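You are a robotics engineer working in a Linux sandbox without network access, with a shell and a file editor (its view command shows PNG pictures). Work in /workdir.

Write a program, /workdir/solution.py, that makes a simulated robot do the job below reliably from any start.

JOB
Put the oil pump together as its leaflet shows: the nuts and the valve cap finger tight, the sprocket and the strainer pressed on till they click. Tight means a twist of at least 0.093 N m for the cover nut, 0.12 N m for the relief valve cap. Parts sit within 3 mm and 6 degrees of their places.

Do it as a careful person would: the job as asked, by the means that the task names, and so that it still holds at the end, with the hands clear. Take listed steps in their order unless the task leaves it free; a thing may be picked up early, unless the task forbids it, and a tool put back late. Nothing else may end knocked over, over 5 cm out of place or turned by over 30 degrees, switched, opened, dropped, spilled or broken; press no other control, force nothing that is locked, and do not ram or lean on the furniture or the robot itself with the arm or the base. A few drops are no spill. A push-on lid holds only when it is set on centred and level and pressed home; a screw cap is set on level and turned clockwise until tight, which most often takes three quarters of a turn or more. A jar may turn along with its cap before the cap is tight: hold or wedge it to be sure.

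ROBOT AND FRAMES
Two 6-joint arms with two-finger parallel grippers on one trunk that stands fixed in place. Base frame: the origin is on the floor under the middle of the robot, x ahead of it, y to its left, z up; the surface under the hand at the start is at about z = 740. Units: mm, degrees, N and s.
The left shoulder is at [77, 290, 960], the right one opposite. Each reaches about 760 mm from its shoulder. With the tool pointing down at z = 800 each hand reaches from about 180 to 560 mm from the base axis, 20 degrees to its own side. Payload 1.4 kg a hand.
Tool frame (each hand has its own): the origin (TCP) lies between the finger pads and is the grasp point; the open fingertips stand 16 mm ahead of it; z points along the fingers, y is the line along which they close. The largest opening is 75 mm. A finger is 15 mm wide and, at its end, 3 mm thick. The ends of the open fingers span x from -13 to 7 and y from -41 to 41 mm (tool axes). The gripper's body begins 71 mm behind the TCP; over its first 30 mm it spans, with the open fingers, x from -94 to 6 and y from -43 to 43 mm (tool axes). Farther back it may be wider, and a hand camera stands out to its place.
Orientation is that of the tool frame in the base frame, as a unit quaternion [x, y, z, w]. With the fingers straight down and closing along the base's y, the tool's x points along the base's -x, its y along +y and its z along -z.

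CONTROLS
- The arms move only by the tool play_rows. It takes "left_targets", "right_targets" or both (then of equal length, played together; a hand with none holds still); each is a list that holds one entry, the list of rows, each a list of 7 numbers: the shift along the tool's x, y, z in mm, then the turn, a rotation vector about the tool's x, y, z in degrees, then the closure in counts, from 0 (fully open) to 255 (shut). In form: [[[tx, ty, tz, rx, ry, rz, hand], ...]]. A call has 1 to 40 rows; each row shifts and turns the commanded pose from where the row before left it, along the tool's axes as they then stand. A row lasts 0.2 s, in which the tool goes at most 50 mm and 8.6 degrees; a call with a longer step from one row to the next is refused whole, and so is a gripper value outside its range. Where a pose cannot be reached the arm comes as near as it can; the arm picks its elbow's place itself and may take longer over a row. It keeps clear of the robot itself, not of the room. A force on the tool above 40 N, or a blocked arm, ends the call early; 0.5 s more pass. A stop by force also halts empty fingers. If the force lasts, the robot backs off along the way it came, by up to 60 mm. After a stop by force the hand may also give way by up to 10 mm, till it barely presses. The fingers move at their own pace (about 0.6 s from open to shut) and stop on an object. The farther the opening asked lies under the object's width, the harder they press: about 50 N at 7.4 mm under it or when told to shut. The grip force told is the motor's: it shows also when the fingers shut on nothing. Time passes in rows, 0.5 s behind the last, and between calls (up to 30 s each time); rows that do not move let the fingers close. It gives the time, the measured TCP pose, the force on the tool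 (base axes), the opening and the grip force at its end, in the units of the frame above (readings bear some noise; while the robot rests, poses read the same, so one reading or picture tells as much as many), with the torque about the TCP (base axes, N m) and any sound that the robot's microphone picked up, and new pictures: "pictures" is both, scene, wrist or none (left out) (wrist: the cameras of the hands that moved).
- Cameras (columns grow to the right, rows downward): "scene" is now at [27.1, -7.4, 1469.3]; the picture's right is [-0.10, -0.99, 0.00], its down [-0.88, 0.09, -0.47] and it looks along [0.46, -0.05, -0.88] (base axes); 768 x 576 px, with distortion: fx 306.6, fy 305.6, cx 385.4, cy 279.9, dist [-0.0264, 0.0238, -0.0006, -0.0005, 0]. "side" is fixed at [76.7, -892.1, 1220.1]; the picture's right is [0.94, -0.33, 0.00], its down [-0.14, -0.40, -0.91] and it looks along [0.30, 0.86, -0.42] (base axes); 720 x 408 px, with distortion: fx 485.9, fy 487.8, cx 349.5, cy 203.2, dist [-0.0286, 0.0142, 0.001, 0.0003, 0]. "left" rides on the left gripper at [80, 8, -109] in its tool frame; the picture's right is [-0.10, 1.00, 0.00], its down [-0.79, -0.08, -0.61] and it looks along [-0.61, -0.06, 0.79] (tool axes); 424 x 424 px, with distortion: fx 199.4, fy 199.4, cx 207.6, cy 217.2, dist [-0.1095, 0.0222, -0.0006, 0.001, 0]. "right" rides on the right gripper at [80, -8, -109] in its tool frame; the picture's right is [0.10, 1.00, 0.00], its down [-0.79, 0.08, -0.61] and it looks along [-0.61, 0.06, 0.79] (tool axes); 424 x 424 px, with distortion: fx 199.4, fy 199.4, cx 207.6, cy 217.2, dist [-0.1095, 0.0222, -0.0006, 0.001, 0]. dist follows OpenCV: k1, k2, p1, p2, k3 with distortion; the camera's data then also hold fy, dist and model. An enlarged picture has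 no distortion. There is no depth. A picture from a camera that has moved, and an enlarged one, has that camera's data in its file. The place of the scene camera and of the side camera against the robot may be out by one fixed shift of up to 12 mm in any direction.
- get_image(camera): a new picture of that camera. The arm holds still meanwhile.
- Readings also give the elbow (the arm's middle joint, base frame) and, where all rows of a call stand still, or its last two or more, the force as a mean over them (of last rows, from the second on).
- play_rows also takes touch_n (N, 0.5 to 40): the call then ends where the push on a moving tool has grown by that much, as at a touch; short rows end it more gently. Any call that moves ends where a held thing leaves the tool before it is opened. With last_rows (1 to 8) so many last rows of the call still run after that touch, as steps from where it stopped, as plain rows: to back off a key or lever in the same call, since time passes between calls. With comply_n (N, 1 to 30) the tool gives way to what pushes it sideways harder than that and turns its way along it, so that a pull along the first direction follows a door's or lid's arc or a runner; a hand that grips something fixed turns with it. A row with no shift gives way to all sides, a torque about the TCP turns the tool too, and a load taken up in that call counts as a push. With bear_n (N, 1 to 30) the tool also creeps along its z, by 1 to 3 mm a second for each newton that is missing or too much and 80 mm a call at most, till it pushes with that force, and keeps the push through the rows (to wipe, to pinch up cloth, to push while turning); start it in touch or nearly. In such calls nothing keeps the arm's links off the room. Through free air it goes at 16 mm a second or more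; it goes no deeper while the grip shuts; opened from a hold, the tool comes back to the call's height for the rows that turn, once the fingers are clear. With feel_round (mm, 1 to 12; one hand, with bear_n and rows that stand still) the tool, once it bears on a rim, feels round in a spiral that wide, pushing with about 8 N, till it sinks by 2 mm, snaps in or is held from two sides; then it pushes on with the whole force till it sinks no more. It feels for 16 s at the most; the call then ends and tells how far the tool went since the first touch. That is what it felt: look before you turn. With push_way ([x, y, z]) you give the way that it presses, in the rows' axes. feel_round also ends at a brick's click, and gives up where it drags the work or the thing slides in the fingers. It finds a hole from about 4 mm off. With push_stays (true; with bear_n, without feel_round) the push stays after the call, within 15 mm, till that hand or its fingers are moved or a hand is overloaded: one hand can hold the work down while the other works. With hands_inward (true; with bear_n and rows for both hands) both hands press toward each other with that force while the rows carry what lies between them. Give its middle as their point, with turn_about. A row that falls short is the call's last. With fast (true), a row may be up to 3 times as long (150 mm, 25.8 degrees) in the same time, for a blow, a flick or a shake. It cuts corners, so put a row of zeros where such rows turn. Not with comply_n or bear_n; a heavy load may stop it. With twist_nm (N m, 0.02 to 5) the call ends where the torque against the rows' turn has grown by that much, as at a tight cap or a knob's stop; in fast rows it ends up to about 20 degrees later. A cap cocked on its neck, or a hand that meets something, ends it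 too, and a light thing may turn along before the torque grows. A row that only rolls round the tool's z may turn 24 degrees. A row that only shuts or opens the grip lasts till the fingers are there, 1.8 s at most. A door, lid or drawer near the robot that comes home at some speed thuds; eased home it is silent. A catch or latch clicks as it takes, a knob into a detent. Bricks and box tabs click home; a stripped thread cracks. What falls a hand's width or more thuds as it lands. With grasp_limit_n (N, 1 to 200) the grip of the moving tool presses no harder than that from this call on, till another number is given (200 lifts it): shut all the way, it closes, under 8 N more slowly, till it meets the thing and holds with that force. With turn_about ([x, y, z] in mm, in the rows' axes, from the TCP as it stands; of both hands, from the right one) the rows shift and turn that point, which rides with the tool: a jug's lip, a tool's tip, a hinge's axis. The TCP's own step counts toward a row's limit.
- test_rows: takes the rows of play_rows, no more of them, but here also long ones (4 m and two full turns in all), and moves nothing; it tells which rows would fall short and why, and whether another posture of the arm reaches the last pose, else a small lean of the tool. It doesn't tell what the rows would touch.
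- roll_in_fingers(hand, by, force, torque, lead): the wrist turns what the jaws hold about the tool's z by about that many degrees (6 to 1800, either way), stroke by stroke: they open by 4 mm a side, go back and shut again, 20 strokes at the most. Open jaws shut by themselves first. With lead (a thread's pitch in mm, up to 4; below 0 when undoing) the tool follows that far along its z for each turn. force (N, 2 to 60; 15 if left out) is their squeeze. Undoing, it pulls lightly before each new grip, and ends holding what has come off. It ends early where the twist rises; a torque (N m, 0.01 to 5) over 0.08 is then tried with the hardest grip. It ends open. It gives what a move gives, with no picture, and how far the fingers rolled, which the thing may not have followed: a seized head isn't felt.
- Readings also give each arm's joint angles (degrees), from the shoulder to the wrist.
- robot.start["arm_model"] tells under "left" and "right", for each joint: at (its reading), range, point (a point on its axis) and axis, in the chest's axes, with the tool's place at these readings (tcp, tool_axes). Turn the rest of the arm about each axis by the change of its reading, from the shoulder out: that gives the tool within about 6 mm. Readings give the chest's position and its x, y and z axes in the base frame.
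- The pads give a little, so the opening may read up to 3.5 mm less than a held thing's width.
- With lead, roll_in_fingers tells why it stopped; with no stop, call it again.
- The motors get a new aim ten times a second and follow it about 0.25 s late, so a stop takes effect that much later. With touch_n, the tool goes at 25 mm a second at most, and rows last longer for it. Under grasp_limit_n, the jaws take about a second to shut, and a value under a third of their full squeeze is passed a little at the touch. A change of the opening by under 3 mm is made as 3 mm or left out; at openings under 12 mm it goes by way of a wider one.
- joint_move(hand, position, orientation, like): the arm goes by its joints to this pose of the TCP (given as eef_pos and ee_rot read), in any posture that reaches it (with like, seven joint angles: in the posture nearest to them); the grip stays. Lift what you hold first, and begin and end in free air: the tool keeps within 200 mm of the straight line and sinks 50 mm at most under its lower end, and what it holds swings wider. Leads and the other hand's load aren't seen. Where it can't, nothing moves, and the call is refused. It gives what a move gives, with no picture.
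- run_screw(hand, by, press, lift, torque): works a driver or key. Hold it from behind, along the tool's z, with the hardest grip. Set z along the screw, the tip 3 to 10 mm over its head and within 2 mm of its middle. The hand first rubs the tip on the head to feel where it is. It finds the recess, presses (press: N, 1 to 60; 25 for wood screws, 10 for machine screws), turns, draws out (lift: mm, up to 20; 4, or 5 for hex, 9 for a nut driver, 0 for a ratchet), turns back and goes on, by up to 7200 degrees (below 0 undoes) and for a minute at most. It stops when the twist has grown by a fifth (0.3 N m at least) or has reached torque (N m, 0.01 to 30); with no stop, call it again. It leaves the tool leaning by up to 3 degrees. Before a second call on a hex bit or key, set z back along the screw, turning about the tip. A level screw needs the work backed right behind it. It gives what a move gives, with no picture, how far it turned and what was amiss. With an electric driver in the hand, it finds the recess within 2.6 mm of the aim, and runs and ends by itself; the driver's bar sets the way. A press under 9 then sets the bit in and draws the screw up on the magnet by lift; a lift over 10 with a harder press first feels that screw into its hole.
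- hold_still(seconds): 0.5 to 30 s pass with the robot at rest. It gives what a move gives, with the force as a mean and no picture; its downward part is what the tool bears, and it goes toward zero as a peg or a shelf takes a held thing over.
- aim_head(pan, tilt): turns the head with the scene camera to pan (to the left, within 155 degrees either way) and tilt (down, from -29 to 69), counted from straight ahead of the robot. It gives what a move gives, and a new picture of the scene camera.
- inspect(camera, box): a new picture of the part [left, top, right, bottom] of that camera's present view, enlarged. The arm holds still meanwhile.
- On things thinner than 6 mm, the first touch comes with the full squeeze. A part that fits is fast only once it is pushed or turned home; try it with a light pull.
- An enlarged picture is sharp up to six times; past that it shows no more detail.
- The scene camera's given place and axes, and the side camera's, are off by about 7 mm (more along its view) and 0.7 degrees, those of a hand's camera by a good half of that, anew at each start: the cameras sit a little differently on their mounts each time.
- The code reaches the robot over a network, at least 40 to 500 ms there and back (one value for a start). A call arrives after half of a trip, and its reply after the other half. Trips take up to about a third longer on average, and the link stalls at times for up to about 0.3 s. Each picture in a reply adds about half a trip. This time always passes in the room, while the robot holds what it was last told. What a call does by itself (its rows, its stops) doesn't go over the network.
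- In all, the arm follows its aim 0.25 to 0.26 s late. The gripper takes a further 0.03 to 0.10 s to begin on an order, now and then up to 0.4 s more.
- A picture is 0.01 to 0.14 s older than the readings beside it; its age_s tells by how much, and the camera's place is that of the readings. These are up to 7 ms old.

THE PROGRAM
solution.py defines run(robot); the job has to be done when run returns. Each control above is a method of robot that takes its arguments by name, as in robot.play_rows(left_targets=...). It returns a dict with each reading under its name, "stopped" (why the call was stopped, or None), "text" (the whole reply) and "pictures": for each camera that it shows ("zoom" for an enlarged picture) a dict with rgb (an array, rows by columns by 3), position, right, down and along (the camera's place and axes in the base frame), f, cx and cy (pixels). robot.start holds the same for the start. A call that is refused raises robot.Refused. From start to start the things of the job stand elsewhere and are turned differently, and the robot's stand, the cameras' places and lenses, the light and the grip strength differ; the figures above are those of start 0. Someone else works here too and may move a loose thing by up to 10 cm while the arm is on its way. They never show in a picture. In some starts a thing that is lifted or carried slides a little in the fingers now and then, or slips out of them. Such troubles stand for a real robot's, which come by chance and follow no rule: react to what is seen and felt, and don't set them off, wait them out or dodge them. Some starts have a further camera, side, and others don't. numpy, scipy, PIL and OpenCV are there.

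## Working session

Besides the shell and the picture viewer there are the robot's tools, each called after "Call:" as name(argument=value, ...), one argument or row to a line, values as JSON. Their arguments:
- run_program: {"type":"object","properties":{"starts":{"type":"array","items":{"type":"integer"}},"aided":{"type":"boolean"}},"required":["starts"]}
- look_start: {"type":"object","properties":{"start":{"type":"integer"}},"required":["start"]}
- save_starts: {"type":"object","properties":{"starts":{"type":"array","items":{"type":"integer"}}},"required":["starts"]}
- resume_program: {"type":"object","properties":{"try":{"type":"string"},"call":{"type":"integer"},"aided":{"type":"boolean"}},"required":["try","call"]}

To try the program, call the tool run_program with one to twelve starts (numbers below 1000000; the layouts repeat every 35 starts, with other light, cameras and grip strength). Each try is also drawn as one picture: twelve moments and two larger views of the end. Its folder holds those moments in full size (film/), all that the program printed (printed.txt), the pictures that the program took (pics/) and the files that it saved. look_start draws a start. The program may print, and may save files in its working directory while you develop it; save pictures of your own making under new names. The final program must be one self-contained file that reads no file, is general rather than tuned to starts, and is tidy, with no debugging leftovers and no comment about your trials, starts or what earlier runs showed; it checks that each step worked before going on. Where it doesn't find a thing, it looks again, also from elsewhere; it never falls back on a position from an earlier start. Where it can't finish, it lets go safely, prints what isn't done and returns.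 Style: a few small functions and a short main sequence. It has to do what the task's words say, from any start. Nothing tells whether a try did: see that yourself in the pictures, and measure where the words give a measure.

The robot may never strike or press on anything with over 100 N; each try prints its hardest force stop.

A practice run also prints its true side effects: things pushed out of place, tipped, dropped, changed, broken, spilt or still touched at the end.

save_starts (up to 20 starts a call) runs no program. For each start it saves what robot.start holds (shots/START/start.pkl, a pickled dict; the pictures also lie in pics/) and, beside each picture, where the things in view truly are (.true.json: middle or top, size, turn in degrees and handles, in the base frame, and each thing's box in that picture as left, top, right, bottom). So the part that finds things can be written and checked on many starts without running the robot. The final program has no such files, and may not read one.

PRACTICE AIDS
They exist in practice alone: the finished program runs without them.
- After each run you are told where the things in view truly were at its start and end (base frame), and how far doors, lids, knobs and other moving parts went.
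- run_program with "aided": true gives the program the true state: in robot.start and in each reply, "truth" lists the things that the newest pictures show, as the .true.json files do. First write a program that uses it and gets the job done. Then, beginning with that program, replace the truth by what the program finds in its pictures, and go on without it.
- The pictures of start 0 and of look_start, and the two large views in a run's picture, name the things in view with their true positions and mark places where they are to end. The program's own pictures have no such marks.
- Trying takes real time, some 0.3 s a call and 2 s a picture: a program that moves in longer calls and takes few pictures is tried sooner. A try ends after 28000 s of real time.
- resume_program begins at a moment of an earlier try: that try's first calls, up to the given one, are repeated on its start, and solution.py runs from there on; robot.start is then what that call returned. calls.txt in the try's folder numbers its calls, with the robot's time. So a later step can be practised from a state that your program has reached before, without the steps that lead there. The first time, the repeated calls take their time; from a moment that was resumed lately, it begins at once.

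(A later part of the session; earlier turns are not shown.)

```bash
cd /workdir; cat src/30_view.py src/40_arm.py
```

```text
# ---------------------------------------------------------------- pictures

RESTING = (15, 15, 0.01, 0.01, 0.01, 8)  # how far a thing that stays flat on the table may stray in a fit


class View:
    """A picture, its camera's frame and the solids, as (prisms, frame), that stand in the way."""

    def __init__(self, picture, camera=None, screens=()):
        self.picture, self.rgb = picture, picture["rgb"]
        axes = np.c_[picture["right"], picture["down"], picture["along"]]
        given = frame(picture["position"], Rotation.from_matrix(axes).as_matrix())
        self.camera = given if camera is None else camera
        self.focal = np.array([picture["f"], picture.get("fy", picture["f"])])
        self.centre = np.array([picture["cx"], picture["cy"]])
        self.dist = picture.get("dist")
        self.extent = np.array(self.rgb.shape[1::-1])
        self.screens, self.maps = list(screens), {}

    def crop(self, pixel, span):
        """The part of the view that covers span mm of the table about a pixel."""
        half = span / 2 * self.scale(self.on_level(pixel, TABLE_Z + 30))
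        (x0, y0), (x1, y1) = np.clip([pixel - half, pixel + half], [(0, 0), (9, 9)], [self.extent - 9, self.extent]).astype(int)
        part = View({**self.picture, "rgb": self.rgb[y0:y1, x0:x1]}, self.camera)
        part.focal, part.centre = self.focal, self.centre - (x0, y0)
        part.screens = [solid for solid in self.screens if part.covered([solid]).any()]
        return part

    @property
    def eye(self):
        return self.camera[:3, 3]

    @cached_property
    def light(self):
        return cv2.GaussianBlur(self.rgb.astype(np.float32), (0, 0), 2.15) + 20

    @cached_property
    def slope(self):
        level = cv2.GaussianBlur(self.rgb.astype(np.float32), (0, 0), 0.8)
        return [cv2.Sobel(level, cv2.CV_32F, *order) / 8 for order in ((1, 0), (0, 1))]

    @cached_property
    def colours(self):
        """Masks of the materials in the picture.  The table's own colour sets the white balance."""
        red, green, blue = (np.log(channel + np.float32(4)) for channel in cv2.split(cv2.blur(self.rgb, (3, 3))))
        u, v = red - green, green - blue
        for _ in range(2):
            warm = (u > 0.11) & (u < 0.4) & (v < u + 0.05)
            if warm.mean() > 0.1:
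                u, v = u + 0.205 - np.median(u[warm]), v + 0.14 - np.median(v[warm])
        yellow, brass = v - 0.14 - 0.6 * (u - 0.205), v > np.where(green > np.log(253), 0.2, 0.5)
        return dict(table=(abs(yellow) < 0.065) & (u > 0.09) & (u < 0.38), wood=(yellow > 0.075) & (u > 0.09) & ~brass,
                    brass=brass, red=(u > 0.42) & ~brass, blue=u + v < -0.25, grey=(u < 0.09) & ~brass,
                    white=(u < 0.09) & ~brass & (green > np.median(green) + 0.5))

    def covered(self, solids, margin=0):
        """The mask of the pixels that solids cover, widened by a margin in pixels."""
        mask = np.zeros(self.extent[::-1], np.uint8)
        for prisms, T in solids:
            for prism in prisms:
                hull = cv2.convexHull(self.pixels(apply(T, prism.corners)).clip(-9999, 9999).round().astype(np.int32))
                cv2.fillConvexPoly(mask, hull, 1)
                if margin >= 1:
                    cv2.polylines(mask, [hull], True, 1, 2 * int(margin))
        return mask > 0

    def box(self, point, size):
        """The picture's box of a size, in pixels, that lies about a point as nearly as it can."""
        half = np.minimum(size, self.extent - 2) / 2
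        centre = np.clip(self.pixels(point), half + 0.5, self.extent - half - 0.5)
        return [*map(float, np.r_[centre - half, centre + half])]

    def pixels(self, points):
        local = (np.asarray(points) - self.eye) @ self.camera[:3, :3]
        flat = local[..., :2] / np.maximum(local[..., 2:], 1)
        if self.dist is not None:
            square = np.minimum((flat ** 2).sum(-1, keepdims=True), 3)
            flat = flat * (1 + self.dist[0] * square + self.dist[1] * square ** 2)
        return flat * self.focal + self.centre

    def rays(self, pixels):
        flat = bent = (np.asarray(pixels) - self.centre) / self.focal
        for _ in range(0 if self.dist is None else 6):
            square = (flat ** 2).sum(-1, keepdims=True)
            flat = bent / (1 + self.dist[0] * square + self.dist[1] * square ** 2)
        return unit(np.concatenate([flat, np.ones_like(flat[..., :1])], -1) @ self.camera[:3, :3].T)

    def on_level(self, pixels, z):
        rays = self.rays(pixels)
        return self.eye + rays * (z - self.eye[2]) / np.minimum(rays[..., 2:], -1e-3)

    def scale(self, point):
        """Pixels per millimetre at a point."""
        return self.focal[0] / max((point - self.eye) @ self.camera[:3, 2], 1)

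    def inside(self, pixels, border=3):
        return ((pixels >= border) & (pixels < self.extent - border)).all(-1)

    def depths(self, T, reach, count):
        """The frame, moved toward and away from the camera by up to reach mm."""
        return [frame(unit(T[:3, 3] - self.eye) * shift) @ T for shift in np.linspace(-reach, reach, count)]

    def trace(self, shape, T, most=900):
        """The shape's edge points in sight: their model places, pixels and normals in the picture."""
        k = shape.seen(T, self.eye, most)
        points = apply(T, shape.points[k])
        pixels = self.pixels(points)
        shown = self.inside(pixels) & ~blocked(self.screens, points, self.eye)
        k, points, pixels = k[shown], points[shown], pixels[shown]
        along = self.pixels(points + 0.1 * shape.tangents[k] @ T[:3, :3].T) - pixels
        return shape.points[k], pixels, unit(along[:, ::-1] * (1, -1) + 1e-12)

    def shows(self, shape, T):
        """The share of the shape that neither the screens nor the picture's border hide."""
        return len(self.trace(shape, T, 200)[0]) / max(len(shape.seen(T, self.eye, 200)), 1)

    def edges_near(self, pixels, normals, reach):
        """For each pixel, the offset along its normal to the likeliest edge, and that edge's strength."""
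        steps = np.arange(-np.ceil(2 * reach) - 1, np.ceil(2 * reach) + 2) / 2
        lines = (pixels[:, None] + steps[:, None] * normals[:, None]).astype(np.float32)
        light = cv2.remap(self.light, lines, None, cv2.INTER_NEAREST, borderMode=cv2.BORDER_REPLICATE)
        gx, gy = (cv2.remap(slope, lines, None, cv2.INTER_CUBIC) / light.mean(1, keepdims=True) for slope in self.slope)
        nx, ny = normals.T.astype(np.float32)[:, :, None, None]
        across, along = norm(gx * nx + gy * ny, axis=2), norm(gx * ny - gy * nx, axis=2)
        left, mid, right = across[:, :-2], across[:, 1:-1], across[:, 2:]
        strength = edginess(mid, along[:, 1:-1]) * ((mid >= left) & (mid > right))
        best = np.arange(len(pixels)), (strength / (1 + (1.5 * steps[1:-1] / reach) ** 2)).argmax(1)
        bulge = np.minimum(left[best] - 2 * mid[best] + right[best], -1e-9)
        return steps[1:-1][best[1]] + np.clip((left[best] - right[best]) / bulge / 4, -0.5, 0.5), strength[best]

    def edge_maps(self, shrink):
        """Widened edge strength for eight directions, at a reduced size."""
        if shrink not in self.maps:
            gx, gy = (cv2.resize(slope / self.light, None, fx=1 / shrink, fy=1 / shrink, interpolation=cv2.INTER_AREA)
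                      * np.float32(np.sqrt(shrink)) for slope in self.slope)
            parts = [norm(gx * np.float32(np.cos(a)) + gy * np.float32(np.sin(a)), axis=2)
                     for a in np.arange(8) * np.pi / 8]
            maps = [edginess(parts[k], parts[(k + 4) % 8]) for k in range(8)]
            self.maps[shrink] = [cv2.GaussianBlur(cv2.dilate(m, np.ones((2, 2))), (0, 0), 0.8) for m in maps]
        return self.maps[shrink]

    def slide(self, shape, T, reach, level=True):
        """Slides the shape over the picture by up to reach mm to where it meets the most edges.
        Returns (score, frame); it keeps its height if level, else it swings about the camera."""
        middle = apply(T, shape.middle)
        scale = self.scale(middle)
        shrink = int(np.clip(round(min(scale * shape.size / 45, 4)), 1, 4))
        _, pixels, normals = self.trace(shape, T, 220)
        if len(pixels) < 12:
            return 0.0, T
        maps, r = self.edge_maps(shrink), int(reach * scale / shrink) + 1
        height, width = maps[0].shape
        votes = np.zeros((2 * r + 1, 2 * r + 1), np.float32)
        ways = np.round(np.arctan2(normals[:, 1], normals[:, 0]) * 8 / np.pi).astype(int) % 8
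        for (x, y), way in zip(((pixels + 0.5) / shrink + 0.5).astype(int).tolist(), ways.tolist()):
            x0, x1, y0, y1 = max(x - r, 0), min(x + r + 1, width), max(y - r, 0), min(y + r + 1, height)
            votes[y0 - y + r:y1 - y + r, x0 - x + r:x1 - x + r] += maps[way][y0:y1, x0:x1]
        shift = (np.array(np.unravel_index(votes.argmax(), votes.shape))[::-1] - r) * shrink
        target = self.pixels(middle) + shift
        ray = self.rays(target)
        if level and ray[2] < -0.35:
            T = frame(self.on_level(target, middle[2]) - middle) @ T
        else:
            T = turned_about(T, self.eye, np.degrees(np.cross(unit(middle - self.eye), ray)))
        return float(votes.max() / len(pixels)), T

    def fit(self, shape, T, slack, axes=np.eye(3), reach=5.0, prior=None):
        """Draws the shape's edges onto the picture's.  slack is how far the shape may stray from
        the prior (or T) along and about the axes.  Returns (share of edges found, frame)."""
        prior = T if prior is None else prior
        pivot = frame(apply(prior, shape.middle), axes)
        stray = twist(inv(pivot) @ T @ inv(prior) @ pivot)
        stiffness = 1 / np.square(slack)
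        score = 0.0
        for reach in np.maximum(reach * np.array([1, 0.8, 0.6, 0.45, 0.35, 0.25, 0]), 1.5):
            model, pixels, normals = self.trace(shape, T)
            if len(model) < 12:
                return 0.0, T
            offsets, strength = self.edges_near(pixels, normals, reach)

            def misses(x):
                moved = pivot @ frame(x[:3], x[3:]) @ inv(pivot) @ prior
                return ((self.pixels(apply(moved, model)) - pixels) * normals).sum(1) - offsets

            miss = misses(stray)
            slopes = np.stack([misses(stray + 0.01 * e) - miss for e in np.eye(6)], 1) / 0.01
            for _ in range(3):
                weight = strength / (1 + (miss / (0.4 * reach)) ** 2) ** 1.5 * min(1, 150 / len(miss))
                weighted = slopes.T * weight / (reach / 2) ** 2
                step = -np.linalg.solve(weighted @ slopes + np.diag(stiffness), weighted @ miss + stiffness * stray)
                stray, miss = stray + step, miss + slopes @ step
            T = pivot @ frame(stray[:3], stray[3:]) @ inv(pivot) @ prior
            score = float(np.mean(strength * (abs(miss) < 1)))
        return score, T

    def locate(self, shape, guesses, reach, slack, axes=np.eye(3), level=True, keep=3, rough=0):
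        """The best fit, as (score, frame), that grows out of one of the guessed frames.
        With rough, a first fit reaches for edges that are so many pixels away."""
        slid = sorted((self.slide(shape, T, reach, level) for T in guesses), key=lambda found: -found[0])
        slid = [self.fit(shape, T, slack, axes, rough)[1] if rough else T for _, T in slid[:keep]]
        return max((self.fit(shape, T, slack, axes) for T in slid), key=lambda found: found[0])


def edginess(across, along):
    """Edge strength, 0 to 1, from the picture's slope across an edge and along it."""
    strength = np.maximum(across - 1.5 * along, 0)
    return strength / (strength + 0.02)


# ---------------------------------------------------------------- arms

LINKS = [(2, (20, 0, 0)), (1, (0, 0, 264)), (1, (-60, 0, 245)), (1, (0, 0, 74)), (0, (0, 0, 0)), (2, (44, 0, 166.3))]
LOWEST, HIGHEST = np.array([-140, -80, 28, -86, -84, -114]), np.array([140, 112, 168, 86, 84, 114])
STIFFNESS = np.array([1400, 1400, 1400, 175, 175, 175])  # N mm per degree
STRETCHED = 42  # below this angle of the elbow, the arm is so straight that it is apt to swing
OPEN = 75
PINCH = np.array([0, 0, 10.0])
FINGER = np.array([(-52, -75, 22), (-20, -31, 9), (2, -15.5, 4.5), (15, -4.5, 3)])
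PADS = Shape(wires=[np.array(wire) * (1, side, 1) for side in (1, -1) for wire in (
    [(6.1, 37.5, 14.6), (-4.7, 37.5, 14.6), (-15.5, 37.5, 3.3), (-29.8, 37.5, -18.7)],
    [(6.4, 39.9, 14.1), (8.1, 42.6, -8.7)])], step=0.7)


def forward(q):
    """The tool's frame, from the arm's foot, at these joint angles."""
    T = np.eye(4)
    for angle, (axis, link) in zip(np.moveaxis(np.asarray(q, float), -1, 0), LINKS):
        T = T @ spin(axis, angle) @ frame(link)
    return T


def backward(T):
    """The joint angles that give these tool frames; NaN where they are out of reach."""
    wrist = T[..., :3, 3] - T[..., :3, :3] @ LINKS[5][1]
    yaw = np.degrees(np.arctan2(wrist[..., 1], wrist[..., 0]))
    M = spin(2, -yaw) @ T
    pitch = np.arctan2(M[..., 0, 2], M[..., 2, 2]) % (2 * np.pi)
    sway, roll = -np.arcsin(M[..., 1, 2].clip(-1, 1)), np.arctan2(M[..., 1, 0], M[..., 1, 1])
    x = np.hypot(wrist[..., 0], wrist[..., 1]) - 20 - 74 * np.sin(pitch)
    z = wrist[..., 2] - 74 * np.cos(pitch)
    upper, fore = 264, np.hypot(60, 245)
    cosine = (x * x + z * z - upper ** 2 - fore ** 2) / (2 * upper * fore)
    bend = np.arccos(np.where(abs(cosine) <= 1, cosine, np.nan))
    shoulder = np.arctan2(x, z) - np.arctan2(fore * np.sin(bend), upper + fore * np.cos(bend))
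    elbow = bend + np.arctan2(60, 245)
    return np.stack([yaw, *np.degrees([shoulder, elbow, pitch - shoulder - elbow, sway, roll])], -1)


def camera_room(q):
    """How many mm the hand's camera has to spare beside the arm's own foot."""
    x, y, z = np.moveaxis(forward(q)[..., :3, :] @ (80, 0, -109, 1), -1, 0)
    return np.sqrt(x * x + y * y + np.maximum(z, 0) ** 2) - 102


def leeway(q):
    """About how many degrees the joints keep from where they cannot go; negative or NaN beyond that."""
    return np.minimum(np.minimum(q - LOWEST, HIGHEST - q).min(-1), camera_room(q) / 3)


def finger_section(z):
    """How far back a finger reaches and how thick it is at this z of the tool frame."""
    return np.interp(z, FINGER[:, 0], FINGER[:, 1]), np.interp(z, FINGER[:, 0], FINGER[:, 2])


def fingers(width):
    """The fingers at an opening, as prisms in the tool frame."""
    levels = (-52, -30, -15, -4, 4, 10, 16)
    return [Prism(z0, z1, box(back, 7.5, *sorted((side * width / 2, side * (width / 2 + thick)))))
            for z0, z1 in zip(levels, levels[1:]) for back, thick in [finger_section(z0)] for side in (1, -1)]


@cache
def finger_points(width):
    return np.array([(x, side * (width / 2 + y), z) for z in (15, 12, 9, 5, 1, -4, -10, -17, -25, -34, -43, -52)
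                     for back, thick in [finger_section(z)] for x in np.linspace(back, 7, 2 + int((7 - back) / 6))
                     for y in (0, thick) for side in (1, -1)])


def block_points(x0, x1, half, z0, z1):
    axes = [np.linspace(a, b, 2 + int((b - a) / 22)) for a, b in ((x0, x1), (-half, half), (z0, z1))]
    return np.array([p for p in product(*axes) if p[0] in (x0, x1) or abs(p[1]) == half or p[2] == z1])


PALM = np.vstack([block_points(-96, 8, 48, -100, -62), block_points(-90, -5, 42, -240, -110),
                  block_points(66, 96, 20, -135, -100), block_points(10, 50, 12, -155, -125)])
SIGHT = np.linspace((12, 0, -8), (80, 0, -109), 15)  # along the camera's line of sight to the jaws


def eased(corners):
    """The tool's frames, a row apart, on a way through joint angles that slows down at each of them."""
    path = []
    for a, b in zip(corners, corners[1:]):
        fine = forward(np.linspace(a, b, 9))
        steps = np.array([twist(inv(A) @ B) for A, B in zip(fine, fine[1:])])
        count = int(np.ceil(8 * 1.25 * max(norm(steps[:, :3], axis=1).max() / 40, norm(steps[:, 3:], axis=1).max() / 8)))
        u = np.linspace(0, 1, count + 1)[1:, None]
        path.extend(forward(a + (b - a) * (u + u * u * (3 - 2 * u)) / 2))
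    return path


def gently(frames):
    """The frames, with more in between where a stretched arm's elbow would move fast."""
    path, elbows = frames[:1], np.nan_to_num(backward(np.array(frames))[:, 2], nan=20)
    for a, b, ends in zip(frames, frames[1:], zip(elbows, elbows[1:])):
        way, count = twist(inv(a) @ b), 1 + int(np.ptp(ends) / 2.5 * (min(ends) < STRETCHED + 6))
        path += [a @ frame(u * way[:3], u * way[3:]) for u in np.linspace(0, 1, count + 1)[1:]]
    return path


class Arm:
    """One arm.  Its pose is where the tool truly is: the readings, corrected by calibration."""

    def __init__(self, robot, name):
        self.robot, self.name, self.side = robot, name, 1 if name == "left" else -1
        self.lens = robot.start["pictures"][name]
        self.stand = self.foot = frame((60, 300 * self.side, 960))
        axes = np.c_[(-0.0976 * self.side, 0.9952, 0), (-0.787, -0.0772 * self.side, -0.612),
                     (-0.609, -0.0597 * self.side, 0.791)]
        self.mount = self.bracket = frame((80.1, 7.85 * self.side, -109.2), Rotation.from_matrix(axes).as_matrix())
        self.offsets, self.magnify, self.closure = np.zeros(6), 1.0, 0
        self.parking = np.array([40.0 * self.side, -22, 112, 86, 0, 0])
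        self.load, self.clicked, self.calibrated = None, False, False
        self.note(robot.start)
        self.aim = forward(self.q)

    def note(self, reply):
        turn = Rotation.from_quat(reply[f"{self.name}_ee_rot"]).as_matrix()
        self.q = backward(inv(self.stand) @ frame(reply[f"{self.name}_eef_pos"], turn))
        self.width, self.stopped = reply[f"{self.name}_grip_width"], reply["stopped"]
        self.clicked |= any(sound in str(reply.get("heard")) for sound in ("snap", "click"))

    def tool(self, q):
        return self.foot @ forward(q + self.offsets)

    def solve(self, T):
        return backward(inv(self.foot) @ T) - self.offsets

    @property
    def pose(self):
        return self.tool(self.q)

    @property
    def lag(self):
        """How far the tool stays above its command: a measure of how hard it rests on something."""
        return apply(forward(self.q), PINCH)[2] - apply(self.aim, PINCH)[2]

    def play(self, frames=(), rest=1, **options):
        """Takes the commanded pose through frames, given from the arm's stand, a row each."""
        frames = gently([self.aim, *self.reachable(frames)])
        rows = [twist(inv(a) @ b) for a, b in zip(frames, frames[1:])] + [np.zeros(6)] * rest
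        for first in range(0, len(rows), 40):
            targets = [[*map(float, row), self.closure] for row in rows[first:first + 40]]
            reply = self.robot.play_rows(**{f"{self.name}_targets": [targets]}, **options)
            self.note(reply)
            if self.stopped:
                break
            if "out of reach" in reply["text"]:  # a row fell short, and the rest was left out
                return self.ease()
        self.aim = forward(self.q) if self.stopped else frames[-1]
        if self.q[2] < STRETCHED and not self.stopped:
            self.note(self.robot.hold_still(seconds=0.5))

    def reachable(self, solution):
        if not np.isfinite(solution).all():
            raise Trouble(f"the {self.name} arm cannot reach that far")
        return solution

    def slide(self, T, step=8.0, point=PINCH):
        """Moves the command by the way from where the tool is to a pose, which also makes up for
        friction and load.  point is the place in the tool frame that matters most."""
        want, now = forward(self.reachable(self.solve(T))), forward(self.q)
        shift = apply(want, point) - apply(now, point)
        turn = twist(want @ inv(now))[3:]
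        turn *= norm(turn) > 0.7
        count = 2 + int(max(norm(shift) / step, norm(turn) / 5))
        self.play([frame(u * shift) @ turned_about(self.aim, apply(self.aim, point), u * turn)
                   for u in np.arange(1, count + 1) / count])

    def rise(self, height):
        """Lifts the tool by a height, or by as much of it as the arm reaches."""
        tools = np.array([raised(self.pose, h) for h in np.linspace(height, height / 5, 5)])
        for T in tools[leeway(self.solve(tools)) > -1][:1]:
            self.slide(T)
            if self.pose[2, 3] < T[2, 3] - 8:
                self.slide(T)
            if self.pose[2, 3] < T[2, 3] - 11:
                raise Trouble(f"the {self.name} hand is held fast")

    def approach(self, stations, point=PINCH):
        """Takes the tool through poses; each makes up for what the one before missed."""
        for T in stations:
            self.slide(T, point=point)
            if self.stopped:
                break

    def wiggle(self, radius, turn):
        """Circles the command round where it is, turning it to and fro."""
        u = np.linspace(0, 1, 33)[1:]
        self.play([frame(size * radius * np.array([np.cos(a), np.sin(a), 0]))
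                   @ turned_about(self.aim, apply(self.aim, PINCH), (0, 0, size * turn * np.sin(a / 2)))
                   for a, size in zip(8 * np.pi * u, np.sin(np.pi * u))])

    def swing(self, axis, angle, sink=0, **options):
        """Turns the tool about the upright line through a point."""
        now, shares = forward(self.q), np.linspace(0, 1, int(abs(angle) / 8) + 2)[1:]
        frames = forward(self.solve(np.array([turned_about(self.pose, axis, (0, 0, angle * u)) for u in shares])))
        frames[:, :3, :3] = self.aim[:3, :3] @ now[:3, :3].T @ frames[:, :3, :3]
        frames[:, :3, 3] += self.aim[:3, 3] - now[:3, 3] - sink * UP
        self.play(frames, **options)

    def push(self, T, point, force):
        """Pushes straight down with a point of the tool that is held up at the pose T: each joint
        is commanded beyond that pose by as much as it gives under the force."""
        q = self.solve(T)
        levers = (self.tool(q + 0.01 * np.eye(6)) - self.tool(q))[:, 2] @ (*point, 1) / np.radians(0.01)
        way = twist(inv(self.aim) @ forward(np.clip(q - force * levers / STIFFNESS, LOWEST, HIGHEST)))
        shares = np.linspace(0, 1, 4 + int(norm(way) / 6))[1:]
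        self.play([self.aim @ frame(u * way[:3], u * way[3:]) for u in shares], rest=3)

    def ease(self):
        """Ends any push: the arm is sent to where it is."""
        T = self.stand @ forward(self.q)
        self.note(self.robot.joint_move(hand=self.name, position=T[:3, 3].tolist(),
                                        orientation=Rotation.from_matrix(T[:3, :3]).as_quat().tolist()))
        self.aim = inv(self.stand) @ T

    def open_to(self, width, **options):
        self.closure = int(np.clip(round(255 * (1 - width / OPEN)), 0, 255))
        self.play(**options)

    def look(self, point, span, screens=()):
        """An enlarged view from the hand's camera that covers span mm about a point."""
        wide = View(self.lens, self.pose @ self.mount)
        picture = self.robot.inspect(camera=self.name, box=wide.box(point, max(span * wide.scale(point), 71)))
        view = View(picture["pictures"]["zoom"], wide.camera, [(fingers(self.width), self.pose), *screens])
        view.focal *= self.magnify
        return view
```

```bash
cd /workdir; cat src/50_plan.py src/55_find.py
```

```text
# ---------------------------------------------------------------- planning

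PITCHES = np.array([0, 8, -8, 16, -16, 24, -24, 31, -31, 37, -37, 43, -42, -46, -52, -58])
ROLLS = np.array([0, 15, -15, 30, -30, 40, -40, 50, -50])
GAP = 5
HOVER = 30


class Relief:
    """The heights of the table and of the things on it, on a millimetre grid."""
    CORNER, SIZE = np.array([-200, -1000]), np.array([1250, 1900])

    def __init__(self, things):
        corners = [apply(thing.pose, prism.corners) for thing in things for prism in thing.kind.shape.prisms]
        self.fine = np.full(self.SIZE[::-1], TABLE_Z, np.float32)
        for points in sorted(corners, key=lambda points: points[:, 2].max()):
            hull = cv2.convexHull(np.round(points[:, :2] - self.CORNER).astype(np.int32))
            cv2.fillConvexPoly(self.fine, hull, points[:, 2].max())
        self.near, self.coarse = (cv2.dilate(self.fine, np.ones((n, n), np.uint8)) for n in (7, 23))

    def above(self, heights, frames, points):
        """For each frame, how far the lowest of its points stays above the heights."""
        x, y, z = np.moveaxis(frames[..., :3, :3] @ points.T + frames[..., :3, 3:], -2, 0)
        i, j = (np.clip(v - c + 0.5, 0, n - 1).astype(int) for v, c, n in zip((x, y), self.CORNER, self.SIZE))
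        return (z - heights[j, i]).min(-1)

    def headroom(self, tools, carried):
        """How far the hand, and points that ride with it, stay above everything, low things unseen included."""
        return self.above(np.maximum(self.coarse, TABLE_Z + 30), tools, np.vstack([PALM, carried]))


def grasps(thing, grip, step=15):
    """Tool frames, in the thing's frame, that hold it at a grip: a row for each turn about its axis."""
    (x, low, width), axis = grip, thing.pose[:3, 2]
    if abs(axis[2]) > 0.99:
        flats = thing.kind.flats or step
        turns = np.add.outer(np.arange(0, 360, flats), (0, -15, 15) if flats == 60 else (0,)).ravel()
        headings = np.array([yaw_of(thing.pose)])
    else:
        turns, headings = ROLLS, np.degrees(np.arctan2(axis[1], axis[0])) + np.array([0, 180])
    held = (frame(turn=thing.pose[:3, :3].T) @ spin(2, headings[:, None]) @ spin(1, 180 + PITCHES)).reshape(-1, 4, 4)
    tips = np.array([(7, 0, 15), (7, 0, 6), (-4.5, 0, 15), (-15.5, 0, 2)])
    held[:, :3, 3] = (0, 0, low) - held[:, :3, :3] @ PINCH
    held[:, 2, 3] -= (held[:, 2, :3] @ (tips - PINCH).T).min(1)
    lowest = ((thing.pose @ held)[:, 2] @ np.c_[tips, np.ones(len(tips))].T).min(1)
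    held[:, :3, 3] += np.maximum(TABLE_Z + 2 - lowest, 0)[:, None] * thing.pose[2, :3]
    return frame((x, 0, 0)) @ spin(2, turns[:, None]) @ held[~fouls(thing.kind, held, width)]


def fouls(kind, held, width):
    """In which grasps the fingers would meet a wider part of the thing before they reach its grip."""
    x, y, z = np.moveaxis(held[:, :3, :3] @ finger_points(round(width)).T + held[:, :3, 3:], 1, 0)
    met = np.zeros(x.shape, bool)
    for prism in kind.shape.prisms:
        radius = prism.outline[:, 1].max()
        met |= (radius > width / 2 + GAP) & (np.hypot(x, y) < radius + 1) & (z > prism.z0 - 1.5) & (z < prism.z1 + 1.5)
    return met.any(1)


def backed(tool, height):
    """The tool, drawn back from between its jaws till it is that much higher."""
    way = UP - tool[2, 1] * tool[:3, 1]
    return frame(height * way / way[2]) @ tool


def askew(kind, grasp):
    """By how many degrees the jaws stand off the thing's flats in these grasps."""
    closing = np.degrees(np.arctan2(grasp[..., 1, 1], grasp[..., 0, 1]))
    return wrap(closing - 90, kind.flats) if kind.flats else 0 * closing


def effort(arm, tools, width, relief, rise=HOVER):
    """How awkward it is to lower the hand to each of these poses; infinite where it cannot be done."""
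    q = np.array([arm.solve(tools), arm.solve(raised(tools, rise))])
    room = leeway(q).min(0)
    cost, fit = np.full(room.shape, np.inf), room > 1.5
    tools, points = tools[fit], finger_points(round(min(width + 2 * GAP, OPEN)))
    palm = relief.above(relief.coarse, tools, PALM)
    free = (relief.above(relief.fine, tools, points) > 0.5) & (relief.above(relief.near, tools, PALM) > 2) & (palm > -12)
    tight = 4 * (relief.above(relief.near, tools, points) < 0.5) + np.maximum(20 - palm, 0) ** 2 / 18
    lean = np.degrees(np.arccos(np.clip(-tools[:, 2, 2], -1, 1)))
    posture = 16 / room[fit] + (np.maximum(55 - q[:, fit, 2].min(0), 0) / 8) ** 2 + (lean / 22) ** 2
    blind = relief.above(relief.fine, tools, SIGHT) < 0
    cost[fit] = np.where(free, posture + tight + 5 * blind + 12 * abs(tools[:, 2, 1]), np.inf)
    return cost


@dataclass
class Transfer:
    """An arm takes a thing by a grip, at the grasp (tool frame in the thing's), and brings it to the goal."""
    cost: float
    arm: Arm = None
    thing: Thing = None
    grip: tuple = None
    grasp: np.ndarray = None
    goal: np.ndarray = None


def cost_of(transfer):
    return transfer.cost


def transfers(bench, thing, goals, relief, grips, keyed=False, rise=HOVER, turns=(0,)):
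    """For each goal, the easiest way to bring the thing there in one go and to give it the turns.
    Unless the goals are keyed, the thing may arrive turned anyhow about its axis."""
    best = [Transfer(np.inf)] * len(goals)
    for arm, grip in product(bench.arms, grips):
        held = grasps(thing, grip)
        taking = effort(arm, thing.pose @ held, grip[2], relief) + abs(askew(thing.kind, held)) / 4
        taking += 3 * (grip != thing.kind.grip) + bench.whim * RANDOM.random(taking.shape[1])
        fit = np.isfinite(taking) & (keyed | (taking == taking.min(0)))
        if fit.any():
            held, taking = held[fit], taking[fit]
            spins = spin(2, (not keyed) * -np.degrees(np.arctan2(held[:, 1, 2], held[:, 0, 2])))
            tools = goals[:, None, None] @ spin(2, turns)[:, None] @ spins @ held
            costs = taking + effort(arm, tools, grip[2], relief, rise).max(1)
            best = [min(known, Transfer(row[k], arm, thing, grip, held[k], goal @ spins[k]), key=cost_of)
                    for known, row, k, goal in zip(best, costs, costs.argmin(1), goals)]
    return best


def free_spots(table, relief, radius):
    """A few empty places well within the table's outline, near the robot and far from the things."""
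    room = cv2.distanceTransform((relief.fine == TABLE_Z).astype(np.uint8), cv2.DIST_L2, 3)
    spots = [np.array(p) for p in product(range(230, 600, 10), range(-500, 500, 10))
             if cv2.pointPolygonTest(table, p, True) > radius + 50]
    spots = [(min(room[tuple((p - relief.CORNER)[::-1])] - radius, 60) - norm(p - (330, 0)) / 8, p) for p in spots
             if room[tuple((p - relief.CORNER)[::-1])] > radius + 12]
    chosen = []
    for _, p in sorted(spots, key=lambda spot: -spot[0]):
        if all(norm(p - other) > 90 for other in chosen):
            chosen.append(p)
    return chosen[:5]


def shifts(bench, thing):
    """The ways to put a thing down on a free spot, no more tilted than it is, the easiest first."""
    kind, relief, found = thing.kind, bench.relief(thing), []
    spots = free_spots(bench.table, relief, kind.shape.size / 2)
    for spot, tilt in product(spots, [tilt for tilt in kind.tilts if tilt < tilt_of(thing.pose) + 10]):
        stance = kind.stances(tilt)[0]
        stance = frame((*-apply(stance, kind.shape.middle)[:2], 0)) @ stance
        poses = frame((*spot, TABLE_Z)) @ spin(2, np.arange(0, 360, 24)) @ stance
        ways = transfers(bench, thing, poses, relief, (kind.grip, *kind.spare * (tilt > 0)))
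        found += [min(ways, key=cost_of)] if tilt % 180 == 0 and kind.period < 360 else ways
    return sorted((way for way in found if way.cost < np.inf), key=cost_of)


def plan(bench, thing, goals, *needs):
    """The first transfer on the thing's easiest way to a goal, and whether it ends there.
    Where two transfers will not do, it rights the thing as far as it can, or clears its neighbour away."""
    relief, grips = bench.relief(thing), [thing.kind.grip]
    best = direct = min(transfers(bench, thing, goals, relief, grips, *needs), key=cost_of)
    for first in shifts(bench, thing) if direct.cost > 14 else []:
        if first.cost + 9 < best.cost:
            then = min(transfers(bench, Thing(thing.kind, first.goal), goals, relief, grips, *needs), key=cost_of)
            first.cost += 8 + min(then.cost, 200 + tilt_of(first.goal))
            best = min(best, first, key=cost_of)
    for other in bench.besides(thing) if best.cost == np.inf else []:
        if other.kind.grip and not other.fitted and other.gap(thing) < 25:
            best = min([best, *shifts(bench, other)], key=cost_of)
    if best.cost == np.inf:
        raise Trouble(f"no way was found to bring the {thing.kind.name} to its place")
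    return best, best is direct


def too_far(arm, thing, relief):
    """Whether a thing stands so far off that the arm could take it only at full stretch, if at all."""
    tools = thing.pose @ grasps(thing, thing.kind.grip).reshape(-1, 4, 4)
    easy = np.isfinite(effort(arm, tools, thing.kind.grip[2], relief)) & (arm.solve(tools)[:, 2] > STRETCHED - 4)
    return norm((thing.pose - arm.foot)[:2, 3]) > 650 and not easy.any()


def pull(arm, thing, relief):
    """The tool's pose in which a fingertip rests on a thing's top, and a free way to draw it towards the arm."""
    top, tips = apply(thing.pose, (thing.kind.grip[0], 0, thing.kind.shape.prisms[-1].z1)), finger_points(0)
    out, uniform, n = unit((top - arm.foot[:3, 3]) * (1, 1, 0)), RANDOM.uniform, 3000
    ways = [apply(spin(2, angle), -70 * out) for angle in (0, 15, -15, 30, -30, 45, -45)]
    rooms = [relief.above(relief.fine, np.array([frame(u * way) @ thing.pose for u in (0.4, 0.7, 1)]),
                          thing.kind.shape.points).mean() for way in ways]
    way = ways[np.argmax(np.minimum(rooms, -4))]
    yaws = np.degrees(np.arctan2(out[1], out[0])) + uniform(-15, 15, n)
    tools = spin(2, yaws) @ spin(1, uniform(110, 140, n)) @ spin(2, uniform(-100, 100, n))
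    lowest = tips[(tools[:, 2, :3] @ tips.T).argmin(1)]
    tools[:, :3, 3] = top + 4 * out - (tools[:, :3, :3] @ lowest[..., None])[..., 0]
    costs = np.max([effort(arm, frame(u * way) @ tools, 0, relief) for u in (0, 0.5, 1)], 0)
    costs += 3 * np.fmax(STRETCHED + 6 - arm.solve(tools)[:, 2], 0)
    if costs.min() == np.inf:
        raise Trouble(f"the {thing.kind.name} is out of reach")
    return tools[costs.argmin()], way


def riders(arm):
    """Points of the fingers and of what they hold, in the tool frame."""
    held = apply(arm.load.held, arm.load.kind.shape.points[::7]) if arm.load else np.zeros((0, 3))
    return np.vstack([finger_points(round(arm.width)), held])


def travel(arm, q, relief):
    """Moves an arm to joint angles, no higher over the things than it needs."""
    ends, carried = np.array([arm.q, arm.reachable(q)]), riders(arm)
    places, rooms = arm.tool(ends)[:, None, :3, 3], relief.headroom(arm.tool(ends), carried).clip(4)[:, None]
    ways = []
    for lift, out in sorted(product((0, 3, 6, 10, 14, 19, 25, 32, 40), (0, 10, 22)), key=sum):
        high = np.clip(ends + (0, -lift, -out, 0.7 * (lift + out), 0, 0), LOWEST, HIGHEST)
        across = np.linspace(*high, 80)
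        tools = arm.tool(across)
        needed = np.minimum((rooms - 2 + norm(tools[:, :3, 3] - places, axis=2) / 2).min(0), 25)
        ways.append((min((relief.headroom(tools, carried) - needed).min(), camera_room(across).min()), high))
        if ways[-1][0] >= 0:
            break
    way = eased([arm.q, *max(ways, key=lambda way: way[0])[1], q])
    drift = twist(inv(forward(arm.q)) @ arm.aim)
    fading = np.linspace(1, 0, len(way) + 1)[1:]
    arm.play([T @ frame(u * drift[:3], u * drift[3:]) for T, u in zip(way, fading)], rest=2)
    if arm.stopped or abs(arm.q - q).max() > 5:
        raise Trouble(f"the {arm.name} arm did not arrive: {arm.stopped or 'it was held up'}")


# ---------------------------------------------------------------- finding things

def stitched(tiles):
    """Pieces enlarged views of one camera together to a picture of the table as seen from above."""
    eye, scale = tiles[0].eye, 1.5
    picture = dict(position=eye, right=(0, -1, 0), down=(-1, 0, 0), along=(0, 0, -1), f=scale * (eye[2] - TABLE_Z),
                   cx=scale * (720 - eye[1]), cy=scale * (860 - eye[0]), rgb=np.zeros((1155, 2370, 3), np.uint8))
    whole = View(picture)
    weights = np.zeros(whole.extent[::-1], np.float32)
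    for tile in tiles:
        corners = np.float32(box(0, 1, 0, 1) * tile.extent)
        warp = cv2.getPerspectiveTransform(corners, np.float32(whole.pixels(eye + tile.rays(corners) * 1000)))
        weight = np.minimum.outer(*(np.bartlett(n) * n for n in tile.extent[::-1])).astype(np.float32) ** 2
        weight = cv2.warpPerspective(weight, warp, whole.extent)
        rgb = cv2.warpPerspective(tile.rgb, warp, whole.extent, None, cv2.INTER_CUBIC, cv2.BORDER_REPLICATE)
        whole.rgb[:] = cv2.blendLinear(whole.rgb, rgb, weights, weight)
        weights += weight
    return whole


def overview(robot):
    wide = View(robot.aim_head(pan=0, tilt=60)["pictures"]["scene"])
    boxes = [wide.box((x, y, TABLE_Z + 10), wide.extent * wide.focal[0] / 1300)
             for x in (300, 600) for y in (-660, -330, 0, 330, 600)]
    return stitched([View(robot.inspect(camera="scene", box=part)["pictures"]["zoom"]) for part in boxes])


def patches(mask, least, gap=3):
    """The pixels of each patch of the mask that has at least so many, the largest first.  Gaps are bridged."""
    mask = cv2.morphologyEx(mask.astype(np.uint8), cv2.MORPH_OPEN, np.ones((3, 3)))
    _, labels, boxes, _ = cv2.connectedComponentsWithStats(cv2.dilate(mask, np.ones((gap, gap))))
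    labels *= mask
    found = [np.argwhere(labels[y:y + h, x:x + w] == k)[:, ::-1] + (x, y) for k, (x, y, w, h, _) in enumerate(boxes) if k]
    return sorted((pixels for pixels in found if len(pixels) >= least), key=len, reverse=True)


def find_table(view):
    """The outline of the table's top, in pixels, and the mask of it."""
    for pixels in patches(view.colours["table"], 100000)[:1]:
        hull = cv2.convexHull(pixels.astype(np.int32))
        return hull[:, 0], cv2.fillConvexPoly(np.zeros(view.extent[::-1], np.uint8), hull, 1) > 0
    raise Trouble("the table is not found")


def lying_over(view, pixels, z):
    """Two opposite frames on the table that lie along the rectangle which the pixels outline at a height."""
    corners = cv2.boxPoints(cv2.minAreaRect(np.float32(view.on_level(pixels, TABLE_Z + z)[:, :2])))
    long = max(corners[1] - corners[0], corners[2] - corners[1], key=norm)
    return frame((*corners.mean(0), TABLE_Z)) @ spin(2, np.degrees(np.arctan2(long[1], long[0])) + np.array([0, 180]))


def find_body(view, area, before):
    """The body's pose, found by its blue base.  Unless it was seen before, its height and tilt are fitted too."""
    for pixels in patches(view.colours["blue"] & area, 6000, 65)[:3]:
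        ways = lying_over(view, pixels, 8)
        if before is None:
            guesses, slack = [T for way in ways for T in view.depths(way, 15, 3)], (15, 15, 15, 1.5, 1.5, 8)
        else:
            guesses, slack = [way for way in ways if way[:3, 0] @ before[:3, 0] > 0] + [before], RESTING
        score, pose = view.crop(pixels.mean(0), 460).locate(BODY.shape, guesses, 20, slack, keep=6, rough=10)
        if score > (0.4 if before is None else 0.3):
            return pose
    raise Trouble("the pump body is not found")


def find_boards(view, area):
    """The wooden boards."""
    found = []
    for pixels in patches(view.colours["wood"] & area, 6000, 15)[:3]:
        part, guesses = view.crop(pixels.mean(0), 360), lying_over(view, pixels, 15)[:1]
        fits = [(*part.locate(kind.shape, guesses, 25, RESTING, rough=10), kind) for kind in (GEAR_BOARD, VALVE_BOARD)]
        _, pose, kind = max(fits, key=lambda fit: fit[0])
        found.append(Thing(kind, pose))
    return found


def find_leaflet(view, area):
    """The leaflet, found by its white paper: it stands on the edge that faces the camera."""
    for pixels in patches(view.colours["white"] & area, 20000, 9)[:1]:
        corners = cv2.approxPolyDP(cv2.convexHull(np.float32(view.on_level(pixels, TABLE_Z)[:, :2])), 8, True)[:, 0]
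        sides = np.roll(corners, -1, 0) - corners
        inward = sides[:, ::-1] * (-1, 1)
        k = np.argmax((inward * unit(corners + sides / 2 - view.eye[:2])).sum(1))
        near, far = sorted((corners[k], corners[k] + sides[k]), key=lambda corner: abs(corner[1]))
        middle = near + 210 * unit(far - near) + 97 * unit(inward[k])
        return [Thing(LEAFLET, frame((*middle, TABLE_Z), (0, 0, np.degrees(np.arctan2(inward[k, 1], inward[k, 0])))))]
    return []


def find_car(table):
    """The car, which is parked along the table's left edge."""
    corners = cv2.approxPolyDP(cv2.convexHull(table), 12, True)[:, 0]
    sides = corners - np.roll(corners, -1, 0)
    ways = np.degrees(np.arctan2(sides[:, 1], sides[:, 0]))
    k = np.argmin(abs(wrap(ways + 20)) + 360 * (norm(sides, axis=1) < 150))
    return Thing(CAR, frame((*corners[k] - sides[k], TABLE_Z), (0, 0, ways[k])))


def unexplained(view, colour, things):
    """The pixels of a colour that none of the things accounts for.  The body is grey above its base."""
    solids = [(thing.kind.shape.prisms[thing.kind is BODY:], thing.pose) for thing in things
              if colour == ("grey" if thing.kind is BODY else thing.kind.colour)]
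    return view.colours[colour] & ~view.covered(solids, 2.5 * view.scale(view.on_level(view.extent / 2, TABLE_Z)))


def likeness(view, kind, pose, mask):
    """How well a part at a pose fills a patch of the mask, and no more than that: 1 at best."""
    inside, rim, around = (view.covered([(kind.shape.prisms, pose)], margin * view.scale(pose[:3, 3])) for margin in (0, 1.5, 5))
    count = np.count_nonzero
    return count(mask & inside) / (count(inside) + 1) - count(mask & around & ~rim) / (count(around & ~rim) + 1)


def supports(view, kind, pixel, things):
    """The heights of the broad tops, and of holes in them, on which a part that shows at a pixel may rest."""
    tops = [(thing.pose, prism) for thing in things for prism in thing.kind.shape.prisms
            if prism.top is not None and np.ptp(prism.outline, axis=0).min() > 60]
    return [T[2, 3] + prism.z1 - sunk for T, prism in tops for sunk in (0, 9)[:1 + (kind.grip[1] > 9)]
            if (abs(apply(inv(T), view.on_level(pixel, T[2, 3] + prism.z1 + 10))[:2]) < prism.outline.max(0) + 10).all()]


def recognise(view, kind, pixel, reach, others, mask, credit=-1):
    """How a part that shows in the mask, within reach mm of a pixel, most likely rests: (score, pose).
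    Its edges count, and its colour for no less than the credit; past 0.7 it is there."""
    shape, part, found = kind.shape, view.crop(pixel, 1.3 * kind.shape.size + 2 * reach + 10), []
    tilts = [way * tilt for tilt in kind.tilts + kind.propped for way in ((1, -1) if tilt % 180 else (1,))]
    for tilt, height in product(tilts, [TABLE_Z] + supports(view, kind, pixel, others)):
        guesses = [frame(view.on_level(pixel, middle[2] + height) - middle) @ T
                   for T in kind.stances(tilt) for middle in [apply(T, shape.middle)]]
        lean, perched = 3 if tilt % 180 else 0.1, height > TABLE_Z
        slack = (15, 15, 1 + 1.5 * perched, lean, lean, 15)
        edges, pose = part.locate(shape, guesses, reach, slack, keep=2)
        if lean > 1:
            middle = apply(pose, shape.middle)
            guesses = [turned_about(T, middle, (0, 0, yaw)) for T in kind.variants(pose, 3) for yaw in (0, -5, 5, -10, 10)]
            edges, pose = part.locate(shape, guesses, 4, slack, keep=2)
        colour = max(likeness(view, kind, pose, mask), credit)
        unlikely = 0.04 * perched + abs(tilt) / 2000 + 0.16 * (tilt == 180)
        found.append((edges + colour + 2 * min(edges - 0.25, colour - 0.2, 0) - unlikely, pose))
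    return max(found, key=lambda found: found[0])


def find_parts(view, wanted, known, area):
    """Looks for the wanted kinds in an area of the view, the clearest first.  Returns the things found."""
    wanted, found, tried = list(wanted), [], {}
    while wanted:
        offers = []
        for colour in {kind.colour for kind in wanted}:
            mask = area & unexplained(view, colour, known + found)
            for pixels in patches(mask, 60):
                extent = 2 * cv2.minEnclosingCircle(cv2.convexHull(np.float32(view.on_level(pixels, TABLE_Z)[:, :2])))[1]
                for kind in {kind for kind in wanted if kind.colour == colour and 0.35 < extent / kind.shape.size < 4}:
                    key, reach = (kind, len(pixels), *pixels[0]), 4 + kind.shape.size / 6 + abs(extent - kind.shape.size) / 2
                    if key not in tried:
                        tried[key] = recognise(view, kind, pixels.mean(0), reach, known, mask)
                    offers.append((*tried[key], kind))
        score, pose, kind = max(offers, key=lambda offer: offer[0], default=(0, None, None))
        if score < 0.65:
            break
        found.append(Thing(kind, pose))
        wanted.remove(kind)
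    return found
```

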